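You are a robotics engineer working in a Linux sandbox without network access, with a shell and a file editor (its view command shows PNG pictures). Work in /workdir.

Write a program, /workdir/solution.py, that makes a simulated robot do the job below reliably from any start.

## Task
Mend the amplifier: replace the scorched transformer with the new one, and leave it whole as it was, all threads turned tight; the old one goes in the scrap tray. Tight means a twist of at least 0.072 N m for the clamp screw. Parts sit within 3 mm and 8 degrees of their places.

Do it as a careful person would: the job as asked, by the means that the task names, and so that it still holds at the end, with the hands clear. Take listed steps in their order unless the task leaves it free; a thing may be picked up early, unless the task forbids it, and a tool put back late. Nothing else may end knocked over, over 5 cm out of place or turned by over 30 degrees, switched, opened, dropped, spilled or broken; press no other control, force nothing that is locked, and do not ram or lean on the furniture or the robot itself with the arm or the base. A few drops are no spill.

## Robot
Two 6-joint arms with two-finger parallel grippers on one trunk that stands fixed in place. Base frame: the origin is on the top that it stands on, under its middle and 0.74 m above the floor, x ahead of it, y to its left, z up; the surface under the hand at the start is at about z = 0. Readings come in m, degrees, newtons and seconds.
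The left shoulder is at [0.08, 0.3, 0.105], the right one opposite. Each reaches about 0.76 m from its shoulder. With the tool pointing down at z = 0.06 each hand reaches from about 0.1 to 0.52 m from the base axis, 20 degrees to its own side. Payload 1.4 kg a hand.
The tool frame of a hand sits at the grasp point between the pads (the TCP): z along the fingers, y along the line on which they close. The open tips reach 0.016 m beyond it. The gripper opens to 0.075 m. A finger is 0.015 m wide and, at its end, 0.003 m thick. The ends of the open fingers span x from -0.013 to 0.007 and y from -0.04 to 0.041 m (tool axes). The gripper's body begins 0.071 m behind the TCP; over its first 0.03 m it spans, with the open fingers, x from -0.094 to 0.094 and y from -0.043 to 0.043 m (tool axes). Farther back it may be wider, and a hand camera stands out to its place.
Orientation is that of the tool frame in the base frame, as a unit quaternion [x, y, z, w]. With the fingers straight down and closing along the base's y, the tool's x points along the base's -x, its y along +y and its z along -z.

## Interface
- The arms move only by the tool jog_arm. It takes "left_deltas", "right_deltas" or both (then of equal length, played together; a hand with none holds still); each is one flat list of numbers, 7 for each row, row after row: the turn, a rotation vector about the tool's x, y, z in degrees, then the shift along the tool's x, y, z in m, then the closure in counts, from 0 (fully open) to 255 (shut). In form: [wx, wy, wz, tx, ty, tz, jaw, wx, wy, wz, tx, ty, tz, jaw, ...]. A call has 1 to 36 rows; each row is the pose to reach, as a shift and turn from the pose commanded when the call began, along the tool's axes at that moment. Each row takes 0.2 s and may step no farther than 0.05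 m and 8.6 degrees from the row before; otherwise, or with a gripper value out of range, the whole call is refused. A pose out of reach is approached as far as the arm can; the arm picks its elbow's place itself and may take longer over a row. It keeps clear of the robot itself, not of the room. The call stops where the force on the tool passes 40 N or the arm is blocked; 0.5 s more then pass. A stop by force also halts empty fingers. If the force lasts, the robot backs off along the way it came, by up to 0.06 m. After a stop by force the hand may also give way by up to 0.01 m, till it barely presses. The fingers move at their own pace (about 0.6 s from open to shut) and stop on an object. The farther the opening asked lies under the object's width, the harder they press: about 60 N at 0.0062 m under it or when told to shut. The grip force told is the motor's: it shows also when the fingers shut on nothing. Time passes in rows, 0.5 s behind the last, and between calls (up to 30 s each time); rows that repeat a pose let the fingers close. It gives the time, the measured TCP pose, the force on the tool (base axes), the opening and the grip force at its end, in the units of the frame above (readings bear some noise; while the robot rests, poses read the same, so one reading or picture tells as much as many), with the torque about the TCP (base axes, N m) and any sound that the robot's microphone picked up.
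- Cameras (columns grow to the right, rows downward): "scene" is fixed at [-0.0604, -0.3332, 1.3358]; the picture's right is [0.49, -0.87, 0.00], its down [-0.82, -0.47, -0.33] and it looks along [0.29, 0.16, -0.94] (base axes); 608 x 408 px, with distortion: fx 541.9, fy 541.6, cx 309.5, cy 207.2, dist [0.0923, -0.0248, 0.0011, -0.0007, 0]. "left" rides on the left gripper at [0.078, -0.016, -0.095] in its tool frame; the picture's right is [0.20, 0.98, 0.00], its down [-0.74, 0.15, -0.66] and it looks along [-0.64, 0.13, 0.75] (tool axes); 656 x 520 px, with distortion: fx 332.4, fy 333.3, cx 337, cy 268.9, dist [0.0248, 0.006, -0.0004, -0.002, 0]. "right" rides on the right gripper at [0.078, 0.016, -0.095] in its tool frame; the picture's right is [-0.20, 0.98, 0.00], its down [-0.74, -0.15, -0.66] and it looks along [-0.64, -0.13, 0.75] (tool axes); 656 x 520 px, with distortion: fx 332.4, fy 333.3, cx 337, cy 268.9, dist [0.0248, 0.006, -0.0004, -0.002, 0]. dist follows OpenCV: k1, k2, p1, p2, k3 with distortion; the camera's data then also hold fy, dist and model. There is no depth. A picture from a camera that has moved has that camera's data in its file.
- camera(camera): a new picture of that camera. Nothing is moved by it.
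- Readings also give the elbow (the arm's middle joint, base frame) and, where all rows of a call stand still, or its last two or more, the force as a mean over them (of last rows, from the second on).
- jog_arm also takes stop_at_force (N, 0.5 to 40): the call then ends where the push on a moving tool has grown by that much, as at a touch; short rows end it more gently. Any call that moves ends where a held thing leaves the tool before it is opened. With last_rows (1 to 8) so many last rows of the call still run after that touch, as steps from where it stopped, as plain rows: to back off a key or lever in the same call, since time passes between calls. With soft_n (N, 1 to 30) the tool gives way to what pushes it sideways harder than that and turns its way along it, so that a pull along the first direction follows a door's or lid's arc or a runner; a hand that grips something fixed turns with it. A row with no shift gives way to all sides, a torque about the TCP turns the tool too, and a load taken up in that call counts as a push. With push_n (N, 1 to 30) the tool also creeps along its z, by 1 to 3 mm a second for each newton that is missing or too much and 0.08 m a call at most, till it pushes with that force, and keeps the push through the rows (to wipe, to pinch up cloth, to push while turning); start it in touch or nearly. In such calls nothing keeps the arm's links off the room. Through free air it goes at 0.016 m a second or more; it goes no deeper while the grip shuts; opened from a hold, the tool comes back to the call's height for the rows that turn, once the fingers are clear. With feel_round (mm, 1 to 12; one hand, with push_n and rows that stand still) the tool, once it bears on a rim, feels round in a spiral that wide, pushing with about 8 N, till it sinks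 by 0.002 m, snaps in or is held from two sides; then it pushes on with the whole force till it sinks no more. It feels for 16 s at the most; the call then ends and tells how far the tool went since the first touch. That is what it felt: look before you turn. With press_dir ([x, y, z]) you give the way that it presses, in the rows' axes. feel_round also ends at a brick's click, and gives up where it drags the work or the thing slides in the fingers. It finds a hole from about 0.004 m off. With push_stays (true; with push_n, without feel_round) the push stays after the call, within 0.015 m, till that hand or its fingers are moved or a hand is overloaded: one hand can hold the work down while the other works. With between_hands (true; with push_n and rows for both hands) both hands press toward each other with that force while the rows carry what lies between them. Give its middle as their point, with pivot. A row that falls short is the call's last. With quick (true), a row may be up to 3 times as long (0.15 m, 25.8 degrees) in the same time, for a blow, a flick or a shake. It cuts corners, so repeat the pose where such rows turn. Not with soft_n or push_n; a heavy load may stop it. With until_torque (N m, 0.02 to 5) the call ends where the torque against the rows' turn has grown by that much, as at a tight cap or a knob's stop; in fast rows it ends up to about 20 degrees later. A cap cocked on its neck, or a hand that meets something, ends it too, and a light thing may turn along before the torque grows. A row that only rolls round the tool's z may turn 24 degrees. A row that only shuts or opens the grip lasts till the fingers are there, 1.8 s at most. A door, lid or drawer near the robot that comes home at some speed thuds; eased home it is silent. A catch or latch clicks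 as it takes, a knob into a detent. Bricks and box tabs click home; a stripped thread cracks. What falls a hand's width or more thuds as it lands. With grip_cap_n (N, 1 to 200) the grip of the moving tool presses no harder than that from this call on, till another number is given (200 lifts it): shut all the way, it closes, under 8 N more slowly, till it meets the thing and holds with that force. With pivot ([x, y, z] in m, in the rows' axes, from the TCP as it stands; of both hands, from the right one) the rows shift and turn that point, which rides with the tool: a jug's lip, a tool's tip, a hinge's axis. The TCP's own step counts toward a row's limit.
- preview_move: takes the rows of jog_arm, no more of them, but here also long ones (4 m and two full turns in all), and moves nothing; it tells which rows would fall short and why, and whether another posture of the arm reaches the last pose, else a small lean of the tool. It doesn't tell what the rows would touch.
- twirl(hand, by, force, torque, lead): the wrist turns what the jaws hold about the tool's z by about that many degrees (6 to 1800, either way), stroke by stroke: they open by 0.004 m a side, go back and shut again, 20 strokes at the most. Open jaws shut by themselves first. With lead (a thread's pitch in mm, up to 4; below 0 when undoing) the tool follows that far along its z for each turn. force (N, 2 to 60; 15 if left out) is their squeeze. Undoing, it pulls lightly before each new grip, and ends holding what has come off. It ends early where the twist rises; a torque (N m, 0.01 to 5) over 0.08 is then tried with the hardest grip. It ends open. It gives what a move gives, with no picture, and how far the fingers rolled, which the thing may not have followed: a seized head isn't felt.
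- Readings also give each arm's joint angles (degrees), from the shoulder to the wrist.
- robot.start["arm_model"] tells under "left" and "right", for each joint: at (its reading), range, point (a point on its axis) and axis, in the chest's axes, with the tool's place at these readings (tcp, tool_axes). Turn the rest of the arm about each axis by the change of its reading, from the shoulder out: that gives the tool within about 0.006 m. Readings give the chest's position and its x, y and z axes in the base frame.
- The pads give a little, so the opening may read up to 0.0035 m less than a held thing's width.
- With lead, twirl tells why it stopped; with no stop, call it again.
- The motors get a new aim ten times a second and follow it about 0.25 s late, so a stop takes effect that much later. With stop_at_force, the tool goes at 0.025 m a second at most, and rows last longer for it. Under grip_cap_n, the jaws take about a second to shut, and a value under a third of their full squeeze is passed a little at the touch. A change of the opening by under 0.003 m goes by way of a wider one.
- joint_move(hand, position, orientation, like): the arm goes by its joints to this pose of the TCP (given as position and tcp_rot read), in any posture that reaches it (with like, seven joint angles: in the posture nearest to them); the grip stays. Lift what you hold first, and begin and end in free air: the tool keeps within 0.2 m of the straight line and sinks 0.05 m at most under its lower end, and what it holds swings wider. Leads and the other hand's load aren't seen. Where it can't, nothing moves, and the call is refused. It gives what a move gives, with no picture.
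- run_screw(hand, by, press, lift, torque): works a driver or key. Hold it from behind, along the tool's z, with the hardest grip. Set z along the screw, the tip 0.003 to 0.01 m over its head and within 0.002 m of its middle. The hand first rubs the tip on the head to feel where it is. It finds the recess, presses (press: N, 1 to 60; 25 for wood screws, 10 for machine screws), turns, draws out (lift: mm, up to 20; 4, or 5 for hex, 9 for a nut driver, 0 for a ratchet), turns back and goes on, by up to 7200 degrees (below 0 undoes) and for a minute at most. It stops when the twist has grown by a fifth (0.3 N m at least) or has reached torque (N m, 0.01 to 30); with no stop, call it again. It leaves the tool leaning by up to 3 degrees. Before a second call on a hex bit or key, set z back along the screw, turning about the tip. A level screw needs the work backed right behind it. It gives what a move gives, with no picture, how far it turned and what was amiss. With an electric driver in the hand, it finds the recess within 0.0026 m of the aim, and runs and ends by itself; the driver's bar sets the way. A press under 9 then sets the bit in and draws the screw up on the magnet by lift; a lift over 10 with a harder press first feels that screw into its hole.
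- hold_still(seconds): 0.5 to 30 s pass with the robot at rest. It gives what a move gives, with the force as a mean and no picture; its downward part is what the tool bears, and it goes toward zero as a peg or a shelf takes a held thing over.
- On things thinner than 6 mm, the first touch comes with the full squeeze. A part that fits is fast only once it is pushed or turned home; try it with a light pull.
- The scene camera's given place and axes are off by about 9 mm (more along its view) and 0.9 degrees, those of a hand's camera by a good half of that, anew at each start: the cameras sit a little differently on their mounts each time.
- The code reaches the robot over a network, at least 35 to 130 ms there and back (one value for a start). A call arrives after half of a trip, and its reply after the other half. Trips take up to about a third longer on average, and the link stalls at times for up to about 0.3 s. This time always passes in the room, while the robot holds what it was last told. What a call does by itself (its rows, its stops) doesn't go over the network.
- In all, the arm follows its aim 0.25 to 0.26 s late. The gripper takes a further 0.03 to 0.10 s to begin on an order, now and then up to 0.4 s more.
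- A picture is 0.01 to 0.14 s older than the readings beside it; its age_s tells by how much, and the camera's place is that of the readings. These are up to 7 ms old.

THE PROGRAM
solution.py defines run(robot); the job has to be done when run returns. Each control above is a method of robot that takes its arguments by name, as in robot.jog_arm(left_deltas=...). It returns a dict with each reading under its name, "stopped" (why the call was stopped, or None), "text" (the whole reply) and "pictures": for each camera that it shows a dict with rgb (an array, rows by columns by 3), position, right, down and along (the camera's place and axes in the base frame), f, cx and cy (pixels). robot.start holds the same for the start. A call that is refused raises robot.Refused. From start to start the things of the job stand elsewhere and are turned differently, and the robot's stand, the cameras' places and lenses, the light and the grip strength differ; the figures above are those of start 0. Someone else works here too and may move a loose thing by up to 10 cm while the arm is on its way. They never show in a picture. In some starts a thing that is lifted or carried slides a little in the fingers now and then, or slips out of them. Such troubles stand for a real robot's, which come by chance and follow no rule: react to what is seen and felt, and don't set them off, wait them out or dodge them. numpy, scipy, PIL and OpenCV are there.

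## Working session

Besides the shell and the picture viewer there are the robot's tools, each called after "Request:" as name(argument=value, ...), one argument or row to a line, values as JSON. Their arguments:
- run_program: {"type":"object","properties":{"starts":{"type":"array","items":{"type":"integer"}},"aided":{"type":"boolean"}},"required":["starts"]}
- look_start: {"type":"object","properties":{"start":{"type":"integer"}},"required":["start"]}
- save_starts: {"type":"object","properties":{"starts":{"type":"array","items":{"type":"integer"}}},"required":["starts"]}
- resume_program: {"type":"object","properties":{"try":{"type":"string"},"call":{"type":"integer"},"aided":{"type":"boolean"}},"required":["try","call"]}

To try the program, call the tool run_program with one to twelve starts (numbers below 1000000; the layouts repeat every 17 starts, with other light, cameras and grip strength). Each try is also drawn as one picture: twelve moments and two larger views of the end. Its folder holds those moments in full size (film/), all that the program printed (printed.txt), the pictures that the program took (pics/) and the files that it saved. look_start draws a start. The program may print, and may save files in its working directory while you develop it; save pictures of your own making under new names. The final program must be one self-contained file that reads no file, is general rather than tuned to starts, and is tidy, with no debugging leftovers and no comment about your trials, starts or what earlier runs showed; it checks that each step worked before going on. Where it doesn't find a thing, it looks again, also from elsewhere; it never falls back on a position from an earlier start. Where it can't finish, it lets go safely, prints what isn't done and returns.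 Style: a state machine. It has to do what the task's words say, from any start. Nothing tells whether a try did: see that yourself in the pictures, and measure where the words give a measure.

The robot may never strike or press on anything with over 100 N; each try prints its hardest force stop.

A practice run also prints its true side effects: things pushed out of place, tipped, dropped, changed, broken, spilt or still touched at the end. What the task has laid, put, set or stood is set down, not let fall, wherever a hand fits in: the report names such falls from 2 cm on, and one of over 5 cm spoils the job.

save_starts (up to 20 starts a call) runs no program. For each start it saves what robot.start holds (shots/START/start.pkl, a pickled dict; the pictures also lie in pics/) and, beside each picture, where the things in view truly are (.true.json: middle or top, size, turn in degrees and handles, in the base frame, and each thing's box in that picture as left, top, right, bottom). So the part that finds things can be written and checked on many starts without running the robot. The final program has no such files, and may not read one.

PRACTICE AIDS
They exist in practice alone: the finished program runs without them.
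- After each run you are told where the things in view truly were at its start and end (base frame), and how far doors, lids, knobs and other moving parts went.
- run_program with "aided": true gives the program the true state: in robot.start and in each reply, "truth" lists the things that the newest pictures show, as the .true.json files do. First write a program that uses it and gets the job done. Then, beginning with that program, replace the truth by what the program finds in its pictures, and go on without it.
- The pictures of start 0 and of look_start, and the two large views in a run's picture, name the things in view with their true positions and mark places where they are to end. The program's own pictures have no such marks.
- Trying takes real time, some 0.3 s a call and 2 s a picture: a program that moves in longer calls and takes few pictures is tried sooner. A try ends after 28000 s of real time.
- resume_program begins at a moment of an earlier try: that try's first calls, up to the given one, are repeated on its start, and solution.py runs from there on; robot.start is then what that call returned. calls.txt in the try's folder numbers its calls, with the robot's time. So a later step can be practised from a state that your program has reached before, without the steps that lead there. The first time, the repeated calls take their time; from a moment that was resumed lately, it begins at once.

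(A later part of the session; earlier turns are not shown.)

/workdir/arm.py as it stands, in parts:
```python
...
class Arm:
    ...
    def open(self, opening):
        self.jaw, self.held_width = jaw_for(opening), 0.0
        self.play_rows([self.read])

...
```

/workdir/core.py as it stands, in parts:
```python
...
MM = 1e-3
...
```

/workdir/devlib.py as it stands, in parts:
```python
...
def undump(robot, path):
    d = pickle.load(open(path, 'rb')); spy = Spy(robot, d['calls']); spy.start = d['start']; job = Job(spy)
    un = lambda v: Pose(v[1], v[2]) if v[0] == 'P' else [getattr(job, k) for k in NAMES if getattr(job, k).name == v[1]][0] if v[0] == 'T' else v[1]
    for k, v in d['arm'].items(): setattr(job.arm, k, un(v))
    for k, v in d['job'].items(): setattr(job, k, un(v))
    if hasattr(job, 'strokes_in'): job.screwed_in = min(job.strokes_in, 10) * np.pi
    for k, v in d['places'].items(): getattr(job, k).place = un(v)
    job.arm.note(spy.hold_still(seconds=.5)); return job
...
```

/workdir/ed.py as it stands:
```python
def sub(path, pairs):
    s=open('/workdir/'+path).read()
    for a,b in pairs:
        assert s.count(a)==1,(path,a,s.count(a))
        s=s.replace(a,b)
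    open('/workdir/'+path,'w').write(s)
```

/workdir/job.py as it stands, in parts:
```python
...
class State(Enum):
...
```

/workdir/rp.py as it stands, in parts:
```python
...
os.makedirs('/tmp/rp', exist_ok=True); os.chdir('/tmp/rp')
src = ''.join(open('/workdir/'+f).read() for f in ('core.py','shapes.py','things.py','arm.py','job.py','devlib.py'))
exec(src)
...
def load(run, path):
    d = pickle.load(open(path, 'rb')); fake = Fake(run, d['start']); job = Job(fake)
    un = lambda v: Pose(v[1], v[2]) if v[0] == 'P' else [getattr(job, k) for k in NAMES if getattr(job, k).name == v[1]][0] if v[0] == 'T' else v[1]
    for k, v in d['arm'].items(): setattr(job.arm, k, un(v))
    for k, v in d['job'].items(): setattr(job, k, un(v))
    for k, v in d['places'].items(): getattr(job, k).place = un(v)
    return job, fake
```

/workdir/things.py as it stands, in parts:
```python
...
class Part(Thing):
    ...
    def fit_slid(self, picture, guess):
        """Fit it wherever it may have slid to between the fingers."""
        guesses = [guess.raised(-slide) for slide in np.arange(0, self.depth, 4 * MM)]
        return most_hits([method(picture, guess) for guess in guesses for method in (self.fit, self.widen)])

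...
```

View /workdir/view/a.png

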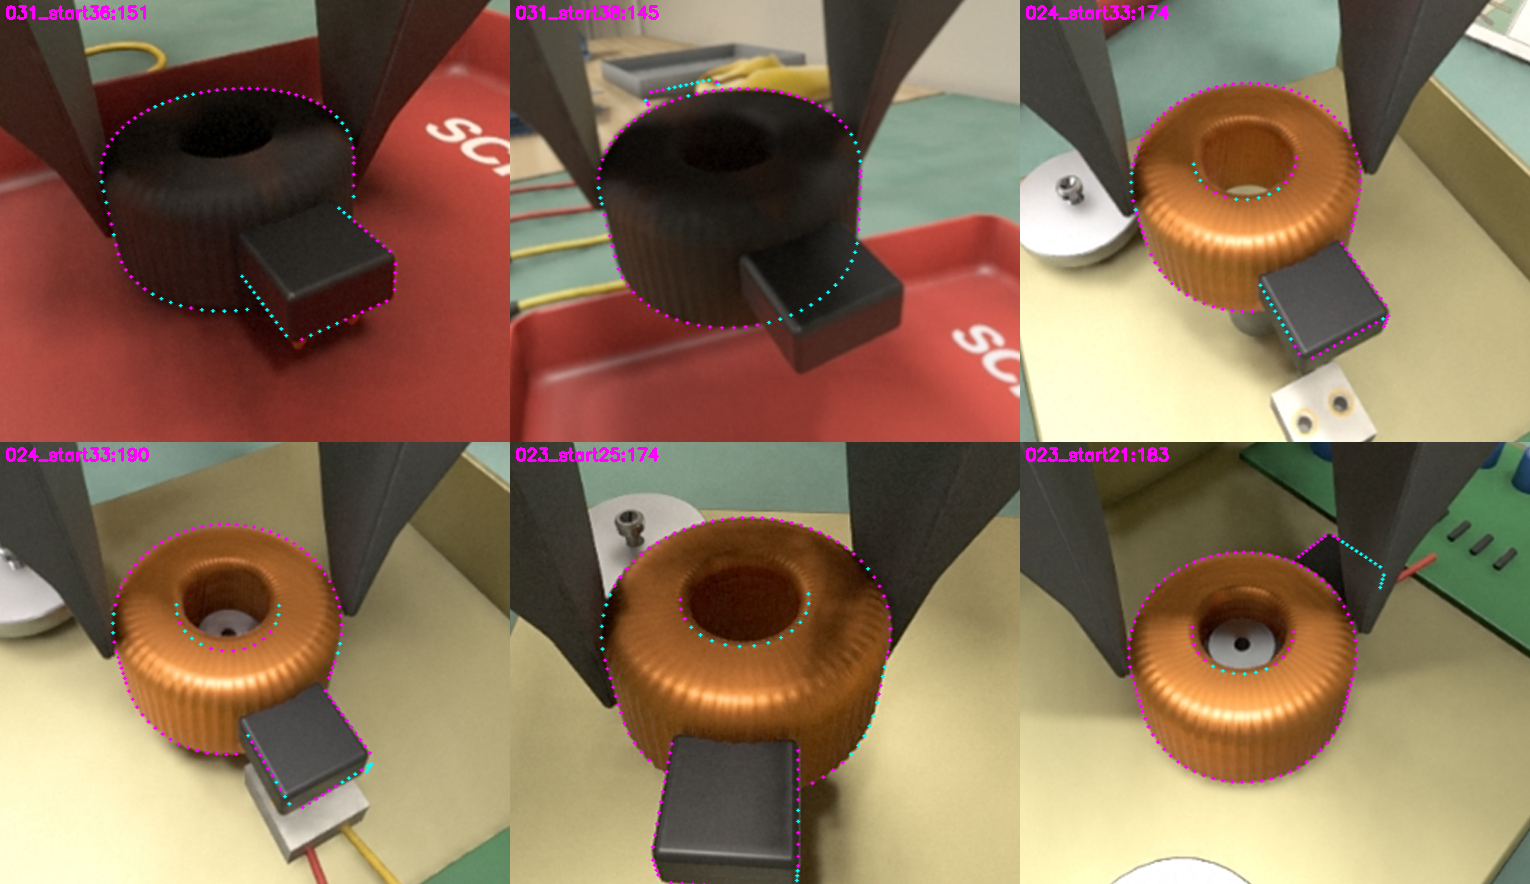

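```bash
cd /workdir && python - <<'E'
from ed import sub
sub('things.py', [('np.arange(0, self.depth, 4 * MM)]', 'np.arange(-4 * MM, self.depth, 4 * MM)]')])
E
cat > exp.py <<'E'
def run(robot):
    job = undump(robot, '/workdir/runs/044_start115/job_143.pkl')
    job.run(State.SCRAP_OLD)
E
sh mk; python -c "import solution"; grep -n "^==" runs/024_start33/log.txt runs/023_start21/log.txt; sed -n '/== SEAT_NEW/,+5p' runs/023_start21/log.txt | cut -c1-200;  sed -n '/== SEAT_NEW/,+5p' runs/024_start33/log.txt | cut -c1-200; python - <<'E'
import pickle
for f in ('runs/023_start21/job_170.pkl','runs/024_start33/job_171.pkl','runs/044_start115/job_143.pkl'):
    try:
        d=pickle.load(open(f,'rb')); print(f,list(d['job']), list(d['arm']))
    except Exception as e: print(f,e)
E
```

```text
runs/024_start33/log.txt:1:== SURVEY call 0 17:46:57
runs/024_start33/log.txt:24:== LOOSEN call 20 17:47:50
runs/024_start33/log.txt:125:== LIFT_DISC call 109 17:53:37
runs/024_start33/log.txt:139:== PARK_DISC call 121 17:54:06
runs/024_start33/log.txt:150:== LIFT_OLD call 131 17:54:32
runs/024_start33/log.txt:165:== SCRAP_OLD call 144 17:55:09
runs/024_start33/log.txt:179:== LIFT_NEW call 156 17:55:50
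runs/024_start33/log.txt:197:== SEAT_NEW call 171 17:56:33
runs/024_start33/log.txt:222:== RETAKE_DISC call 195 17:57:32
runs/024_start33/log.txt:234:== SEAT_DISC call 205 17:57:54
runs/024_start33/log.txt:255:== TIGHTEN call 225 17:59:26
runs/023_start21/log.txt:1:== SURVEY call 0 17:21:09
runs/023_start21/log.txt:26:== LOOSEN call 22 17:22:07
runs/023_start21/log.txt:129:== LIFT_DISC call 113 17:27:20
runs/023_start21/log.txt:142:== PARK_DISC call 124 17:27:41
runs/023_start21/log.txt:153:== LIFT_OLD call 134 17:28:03
runs/023_start21/log.txt:168:== SCRAP_OLD call 147 17:28:38
runs/023_start21/log.txt:180:== LIFT_NEW call 157 17:29:31
runs/023_start21/log.txt:196:== SEAT_NEW call 170 17:30:02
runs/023_start21/log.txt:219:== RETAKE_DISC call 192 17:30:57
runs/023_start21/log.txt:231:== SEAT_DISC call 202 17:31:15
runs/023_start21/log.txt:254:== TIGHTEN call 224 17:32:50
== SEAT_NEW call 170 17:30:02
  171 t248 rows 4  F [-1.8  0.  -4.2] Tz 0.04 w 57.5 39.5 
  172 t252 rows 17  F [ 2.2  1.9 -3.1] Tz 0.03 w 57.5 38.9 
 L173 tip [-0.7 -0.1 92.3] new - | amp 206/237 [-0.8  0.2  0.4 -0.1  0.2  0.1] HELD in [ 0.3 -0.4 22.2] at [-0.6 -0.6 86.9  0.6  0.5] TRUE [243. -61.  84.] 1 -44.0
  174 t254 rows 6 {'stop_at_force': 15} F [-0.1  1.1 -2.7] Tz -0.01 w 57.5 38.9 
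 L175 tip [ 1.2  0.4 60.5] new - | amp 157/205 [-0.3 -0.1  0.2 -0.   0.1 -0.1] HELD in [ 0.3 -0.4 22.2] at [ 1.2 -0.1 55.   0.2 -0.4] TRUE [245. -62.  52.] 1 -44.0
== SEAT_NEW call 171 17:56:33
  172 t252 rows 4  F [-2.6  1.  -4.8] Tz 0.0 w 57.5 31.1 
  173 t256 rows 19  F [ 0.6  1.  -3.7] Tz -0.05 w 57.5 31.5 
 L174 tip [-2.7 -1.7 93.2] new 99/122 [  1.2   1.  -17.1  -0.5  -1.7   1.2] | amp 156/166 [ 0.2 -0.7  0.7  0.1  0.  -0.1] HELD in [-2.8 -0.6 40.3] at [-5.5 -0.3 70.   1.6  1. ] TRUE [260. -97.  85.] 0
  175 t258 rows 4 {'stop_at_force': 15} F [-2.4 -2.1 -5.8] Tz 0.02 w 57.5 32.2 
 L176 tip [ 3.3  1.  77.2] new 101/123 [-0.   0.1 -0.1  0.3  0.3  0. ] | amp 177/189 [-0.6  0.1  0.1  0.   0.1  0.1] HELD in [-2.9 -0.6 40.4] at [ 0.6  1.9 53.8  0.1  0.3] TRUE [ 260. -103.   69.] 1 -
runs/023_start21/job_170.pkl ['part', 'in_hand', 'taken_from', 'tip', 'strokes_in'] ['state', 'doubt', 'jaw', 'held_width', 'q', 'play', 'mount']
runs/024_start33/job_171.pkl ['part', 'in_hand', 'taken_from', 'tip', 'strokes_in'] ['state', 'doubt', 'jaw', 'held_width', 'q', 'play', 'mount']
runs/044_start115/job_143.pkl ['part', 'in_hand', 'taken_from', 'failed_grasps', 'tip', 'screwed_in', 'last_twist'] ['state', 'doubt', 'jaw', 'held_width', 'q', 'play', 'mount']
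```

Request:
resume_program(
  try="043_start115",
  call=197,
  aided=true,
)

```text
start 115: the program ran to its end; ended at 547 s after 174 calls; force stops 0; side effects: none; picture: runs/045_start115/film.png
truly, at the start (base frame, m): amplifier chassis middle [0.417, -0.204, 0.031], turned -91.0 degrees; clamp disc middle [0.41, -0.169, 0.053], turned -91.0 degrees; clamp screw middle [0.41, -0.169, 0.052], turned -91.0 degrees; scorched transformer middle [0.41, -0.178, 0.037], turned -91.0 degrees; scrap top [0.373, 0.118, 0.004], turned -72.0 degrees; yellow test lead middle [0.37, 0.27, 0.003]; red test lead middle [0.369, 0.38, 0.003]; yellow plug middle [0.246, 0.297, 0.007], turned -90.0 degrees; red plug middle [0.256, 0.353, 0.007], turned -90.0 degrees; yellow plug middle [0.246, 0.243, 0.007], turned -90.0 degrees; scrap tray middle [0.373, 0.118, 0.015], turned -72.0 degrees; spares board middle [0.34, -0.48, 0.011], turned -93.0 degrees; leaflet middle [0.625, -0.188, 0.133], turned -89.0 degrees; cross screwdriver middle [0.337, -0.542, 0.024], turned -3.0 degrees; yellow polishing cloth middle [0.569, 0.56, 0.017], its own corners [[0.551, 0.566, 0.001], [0.525, 0.49, 0.001], [0.629, 0.551, 0.001], [0.66, 0.613, 0.001]], 22% lying open; drive drum middle [0.08, -0.495, 0.013], turned -86.0 degrees
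truly, at the end (base frame, m): amplifier chassis middle [0.417, -0.204, 0.031], turned -91.0 degrees; new transformer middle [0.41, -0.178, 0.037], turned -91.0 degrees; clamp disc middle [0.411, -0.168, 0.053], turned -90.0 degrees; clamp screw middle [0.41, -0.169, 0.052], turned 26.0 degrees; scorched transformer middle [0.337, 0.1, 0.019], turned -113.0 degrees; scrap top [0.373, 0.118, 0.004], turned -72.0 degrees; red test lead middle [0.369, 0.38, 0.003]; red plug middle [0.256, 0.353, 0.007], turned -90.0 degrees; yellow plug middle [0.246, 0.297, 0.007], turned -90.0 degrees; yellow test lead middle [0.37, 0.27, 0.003]; spares board middle [0.34, -0.48, 0.011], turned -93.0 degrees; yellow plug middle [0.246, 0.243, 0.007], turned -90.0 degrees; cross screwdriver middle [0.337, -0.542, 0.024], turned -3.0 degrees; yellow polishing cloth middle [0.569, 0.56, 0.017], its own corners [[0.551, 0.566, 0.001], [0.525, 0.49, 0.001], [0.629, 0.551, 0.001], [0.66, 0.613, 0.001]], 22% lying open; drive drum middle [0.08, -0.495, 0.013], turned -86.0 degrees; leaflet middle [0.625, -0.188, 0.133], turned -89.0 degrees
The clamp screw went in by 5.23 turns, to 0.19 N m.
The amplifier is mended.
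```

```bash
cd /workdir && ./sec 045_start115 SCRAP_OLD LIFT_NEW 260; cat > exp.py <<'E'
def run(robot):
    job = undump(robot, '/workdir/runs/024_start33/job_171.pkl')
    job.run(State.SEAT_NEW)
E
sh mk
```

```text
== SCRAP_OLD call 144 02:22:46
spot [0. -36. 4. 0 -39.8] 1
 145 t290 rows 1 F [-2.4 -4.1 -5.4] Tz 0.0 w 57.3 34.9 
 146 t291 rows 3 F [-3. -4.5 -5.2] Tz -0.01 w 57.3 34.8 
 L147 tip [-288.8 -68.6 98.3] sco 100/105 [1.7 1.9 -21.9 0.7 -0.5 1.2] | amp - | scr 65/65 [-4.2 -5.9 3.9 0.4 1.3 1.1] HELD in [16.7 -0.3 41.6] at [-283.7 -71.5 69. 2. -21.1] TRUE [340. 107. 81.] 2 -112.0
 148 t294 rows 5 s15 F [4.6 8.1 -1.] Tz -0.01 w 57.3 35.0 
 L149 tip [-281.5 -71.9 67.4] sco 93/105 [0.2 0.1 -0.1 0.1 -0.4 0.3] | amp - | scr 101/102 [1. 0.5 1.1 0.2 0.1 0.1] HELD in [16.5 -0.4 41.8] at [-276.3 -75.3 38.1 1. -21.1] TRUE [336. 99. 49.] 1 -112.0
 150 t296 rows 6 s15 F [-0.8 -0.7 -2.1] Tz 0.0 w 57.3 35.1 
 L151 tip [-282.8 -71.5 36.7] sco 89/105 [-0.1 -0.2 0.1 -0.4 0.2 -0.4] | amp - HELD in [16.7 -0.4 41.6] at [-277.6 -75.4 7.6 0.6 -21.9] TRUE [337. 100. 19.] 0 -113.0
 152 t298 rows 1 F [-0.6 -0.1 -1.2] Tz 0.0 w 69.6 0.0 
 153 t299 rows 4 F [-1.1 -1.6 -1.4] Tz 0.0 w 69.6 0.0 
 L154 tip [-285.7 -69.6 76.7] amp - | sco 94/107 [-0.1 0.4 -1. 0 -0.3 0.3] TRUE [337. 100. 19.] 0 -113.0
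```

Request:
resume_program(
  try="024_start33",
  call=173,
  aided=true,
)

```text
start 33: the program ran to its end; ended at 492 s after 168 calls; force stops 0; side effects: none; picture: runs/046_start33/film.png
truly, at the start (base frame, m): amplifier chassis middle [0.256, -0.128, 0.031], turned -113.0 degrees; new transformer middle [0.395, -0.398, 0.024], turned 143.0 degrees; clamp disc middle [0.262, -0.093, 0.053], turned -113.0 degrees; clamp screw middle [0.262, -0.093, 0.052], turned -113.0 degrees; scorched transformer middle [0.259, -0.102, 0.037], turned -113.0 degrees; scrap top [0.334, 0.155, 0.004], turned -86.0 degrees; yellow test lead middle [0.32, 0.32, 0.003]; red test lead middle [0.319, 0.43, 0.003]; scrap tray middle [0.334, 0.155, 0.015], turned -86.0 degrees; spares board middle [0.297, -0.417, 0.011], turned -96.0 degrees; leaflet middle [0.566, -0.158, 0.133], turned -89.0 degrees; yellow plug middle [0.196, 0.293, 0.007], turned -90.0 degrees; yellow plug middle [0.196, 0.347, 0.007], turned -90.0 degrees; cross screwdriver middle [0.291, -0.479, 0.024], turned -6.0 degrees; red plug middle [0.206, 0.457, 0.007], turned -90.0 degrees; blue test lead middle [0.319, -0.61, 0.003]
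truly, at the end (base frame, m): amplifier chassis middle [0.256, -0.128, 0.031], turned -113.0 degrees; new transformer middle [0.258, -0.102, 0.037], turned -113.0 degrees; clamp disc middle [0.262, -0.094, 0.053], turned -114.0 degrees; clamp screw middle [0.262, -0.093, 0.052], turned -27.0 degrees; scorched transformer middle [0.306, 0.157, 0.019], turned -107.0 degrees; scrap top [0.334, 0.155, 0.004], turned -86.0 degrees; red test lead middle [0.319, 0.43, 0.003]; yellow test lead middle [0.32, 0.32, 0.003]; spares board middle [0.297, -0.417, 0.011], turned -96.0 degrees; red plug middle [0.206, 0.403, 0.007], turned -90.0 degrees; yellow plug middle [0.196, 0.347, 0.007], turned -90.0 degrees; cross screwdriver middle [0.291, -0.479, 0.024], turned -6.0 degrees; yellow plug middle [0.196, 0.293, 0.007], turned -90.0 degrees; leaflet middle [0.566, -0.158, 0.133], turned -89.0 degrees; yellow polishing cloth middle [0.519, 0.61, 0.017], its own corners [[0.501, 0.616, 0.001], [0.475, 0.54, 0.001], [0.579, 0.601, 0.001], [0.61, 0.663, 0.001]], 22% lying open; scrap tray middle [0.334, 0.155, 0.015], turned -86.0 degrees
The clamp screw went in by 5.29 turns, to 0.24 N m.
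The amplifier is mended.
```

```bash
cd /workdir && ./sec 046_start33 SEAT_NEW RETAKE_DISC 230 | grep '^ L'; : > exp.py; sh mk
```

```text
 L174 tip [-0.3 -1.5 94.5] new 99/122 [1.3 1. -17.1 -0.5 -1.7 1.2] | amp 159/170 [0.7 -0.9 0.5 0 -0.1 -0.1] HELD in [-2.8 -0.7 40.3] at [-3.1 0 71.3 1.7 1.3] TRUE [260. -99. 86.] 0 -113.0
 L176 tip [3.1 0.7 73.6] new 97/123 [0 0.1 -0.1 0.2 0.3 0.] | amp 179/189 [-0.5 -0.2 0 0.1 0.1 -0.] HELD in [-2.9 -0.6 40.4] at [0.6 1.6 50.2 0.2 0.2] TRUE [260. -103. 65.] 1 -114.0
 L178 tip [3.5 -0.5 72.3] new 96/122 [0 0 0. 0.1 0.2 -0.] | amp 174/184 [-0.3 0.2 0.4 0 0. 0.1] HELD in [-2.9 -0.6 40.4] at [1. 0.4 48.9 0.3 -0.] TRUE [259. -103. 64.] 2 -114.0
 L180 tip [2.4 -1.9 73.1] new 99/124 [0.1 0.3 -0.2 0.6 0 0.3] | amp 172/183 [0.7 -0.3 -0.1 0.1 0 -0.1] HELD in [-3.2 -0.5 40.7] at [-0.7 -1. 49.5 1. 0.3] TRUE [258. -102. 64.] 1 -114.0
 L182 tip [3.9 -1.8 66.1] new 97/123 [0.6 1. -0.4 4.7 -3. 2.4] | amp 166/176 [-0.4 0.2 -0.1 0 0. 0.] HELD in [-4.3 -0.4 41.] at [-0.1 -0.5 42.1 5.9 2.6] TRUE [258. -103. 57.] 1 -114.0
 L184 tip [0.4 -1.1 55.9] new 91/123 [0.1 0 -0.2 -0.5 -0.2 -0.] | amp 158/170 [0. -0.3 -0.1 -0.1 -0.1 0.1] HELD in [-4.4 -0.4 41.2] at [-1.2 0.1 31.4 0.6 -0.4] TRUE [259. -101. 48.] 7 -117.0
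 L186 tip [0.7 -0.4 57.6] new 93/125 [0.1 0.1 0 0.6 -0.8 -3.7] | amp 158/170 [0.1 0.2 0.2 0.1 0 -0.1] HELD in [-4.6 -0.5 41.2] at [-1.1 0.6 33.2 1. -3.6] TRUE [260. -101. 50.] 6 -116.0
 L188 tip [0.4 -0.7 57.9] new 92/124 [0. 0 0 0 -0.2 -0.] | amp 160/172 [-0.2 -0.2 0.1 -0.1 0 0.] HELD in [-4.6 -0.5 41.2] at [-1.3 0.1 33.3 0.5 -0.5] TRUE [260. -101. 50.] 7 -113.0
 L190 tip [0.7 -1. 52.3] new 91/124 [0.2 0.3 -0.1 0.6 -0.2 0.] | amp 156/164 [0 -0.4 0 -0.1 -0.1 0.] HELD in [-4.9 -0.5 41.3] at [-1.1 -0.3 27.6 0.6 0.1] TRUE [259. -101. 44.] 7 -113.0
 L194 tip [7.1 -2.4 83.8] amp 186/201 [1. -0.2 0.1 0.1 0 -0.1] | new 102/125 [0. -1.1 -6.2 -0.5 -1.6 1.] TRUE [258. -102. 37.] 0 -113.0
```

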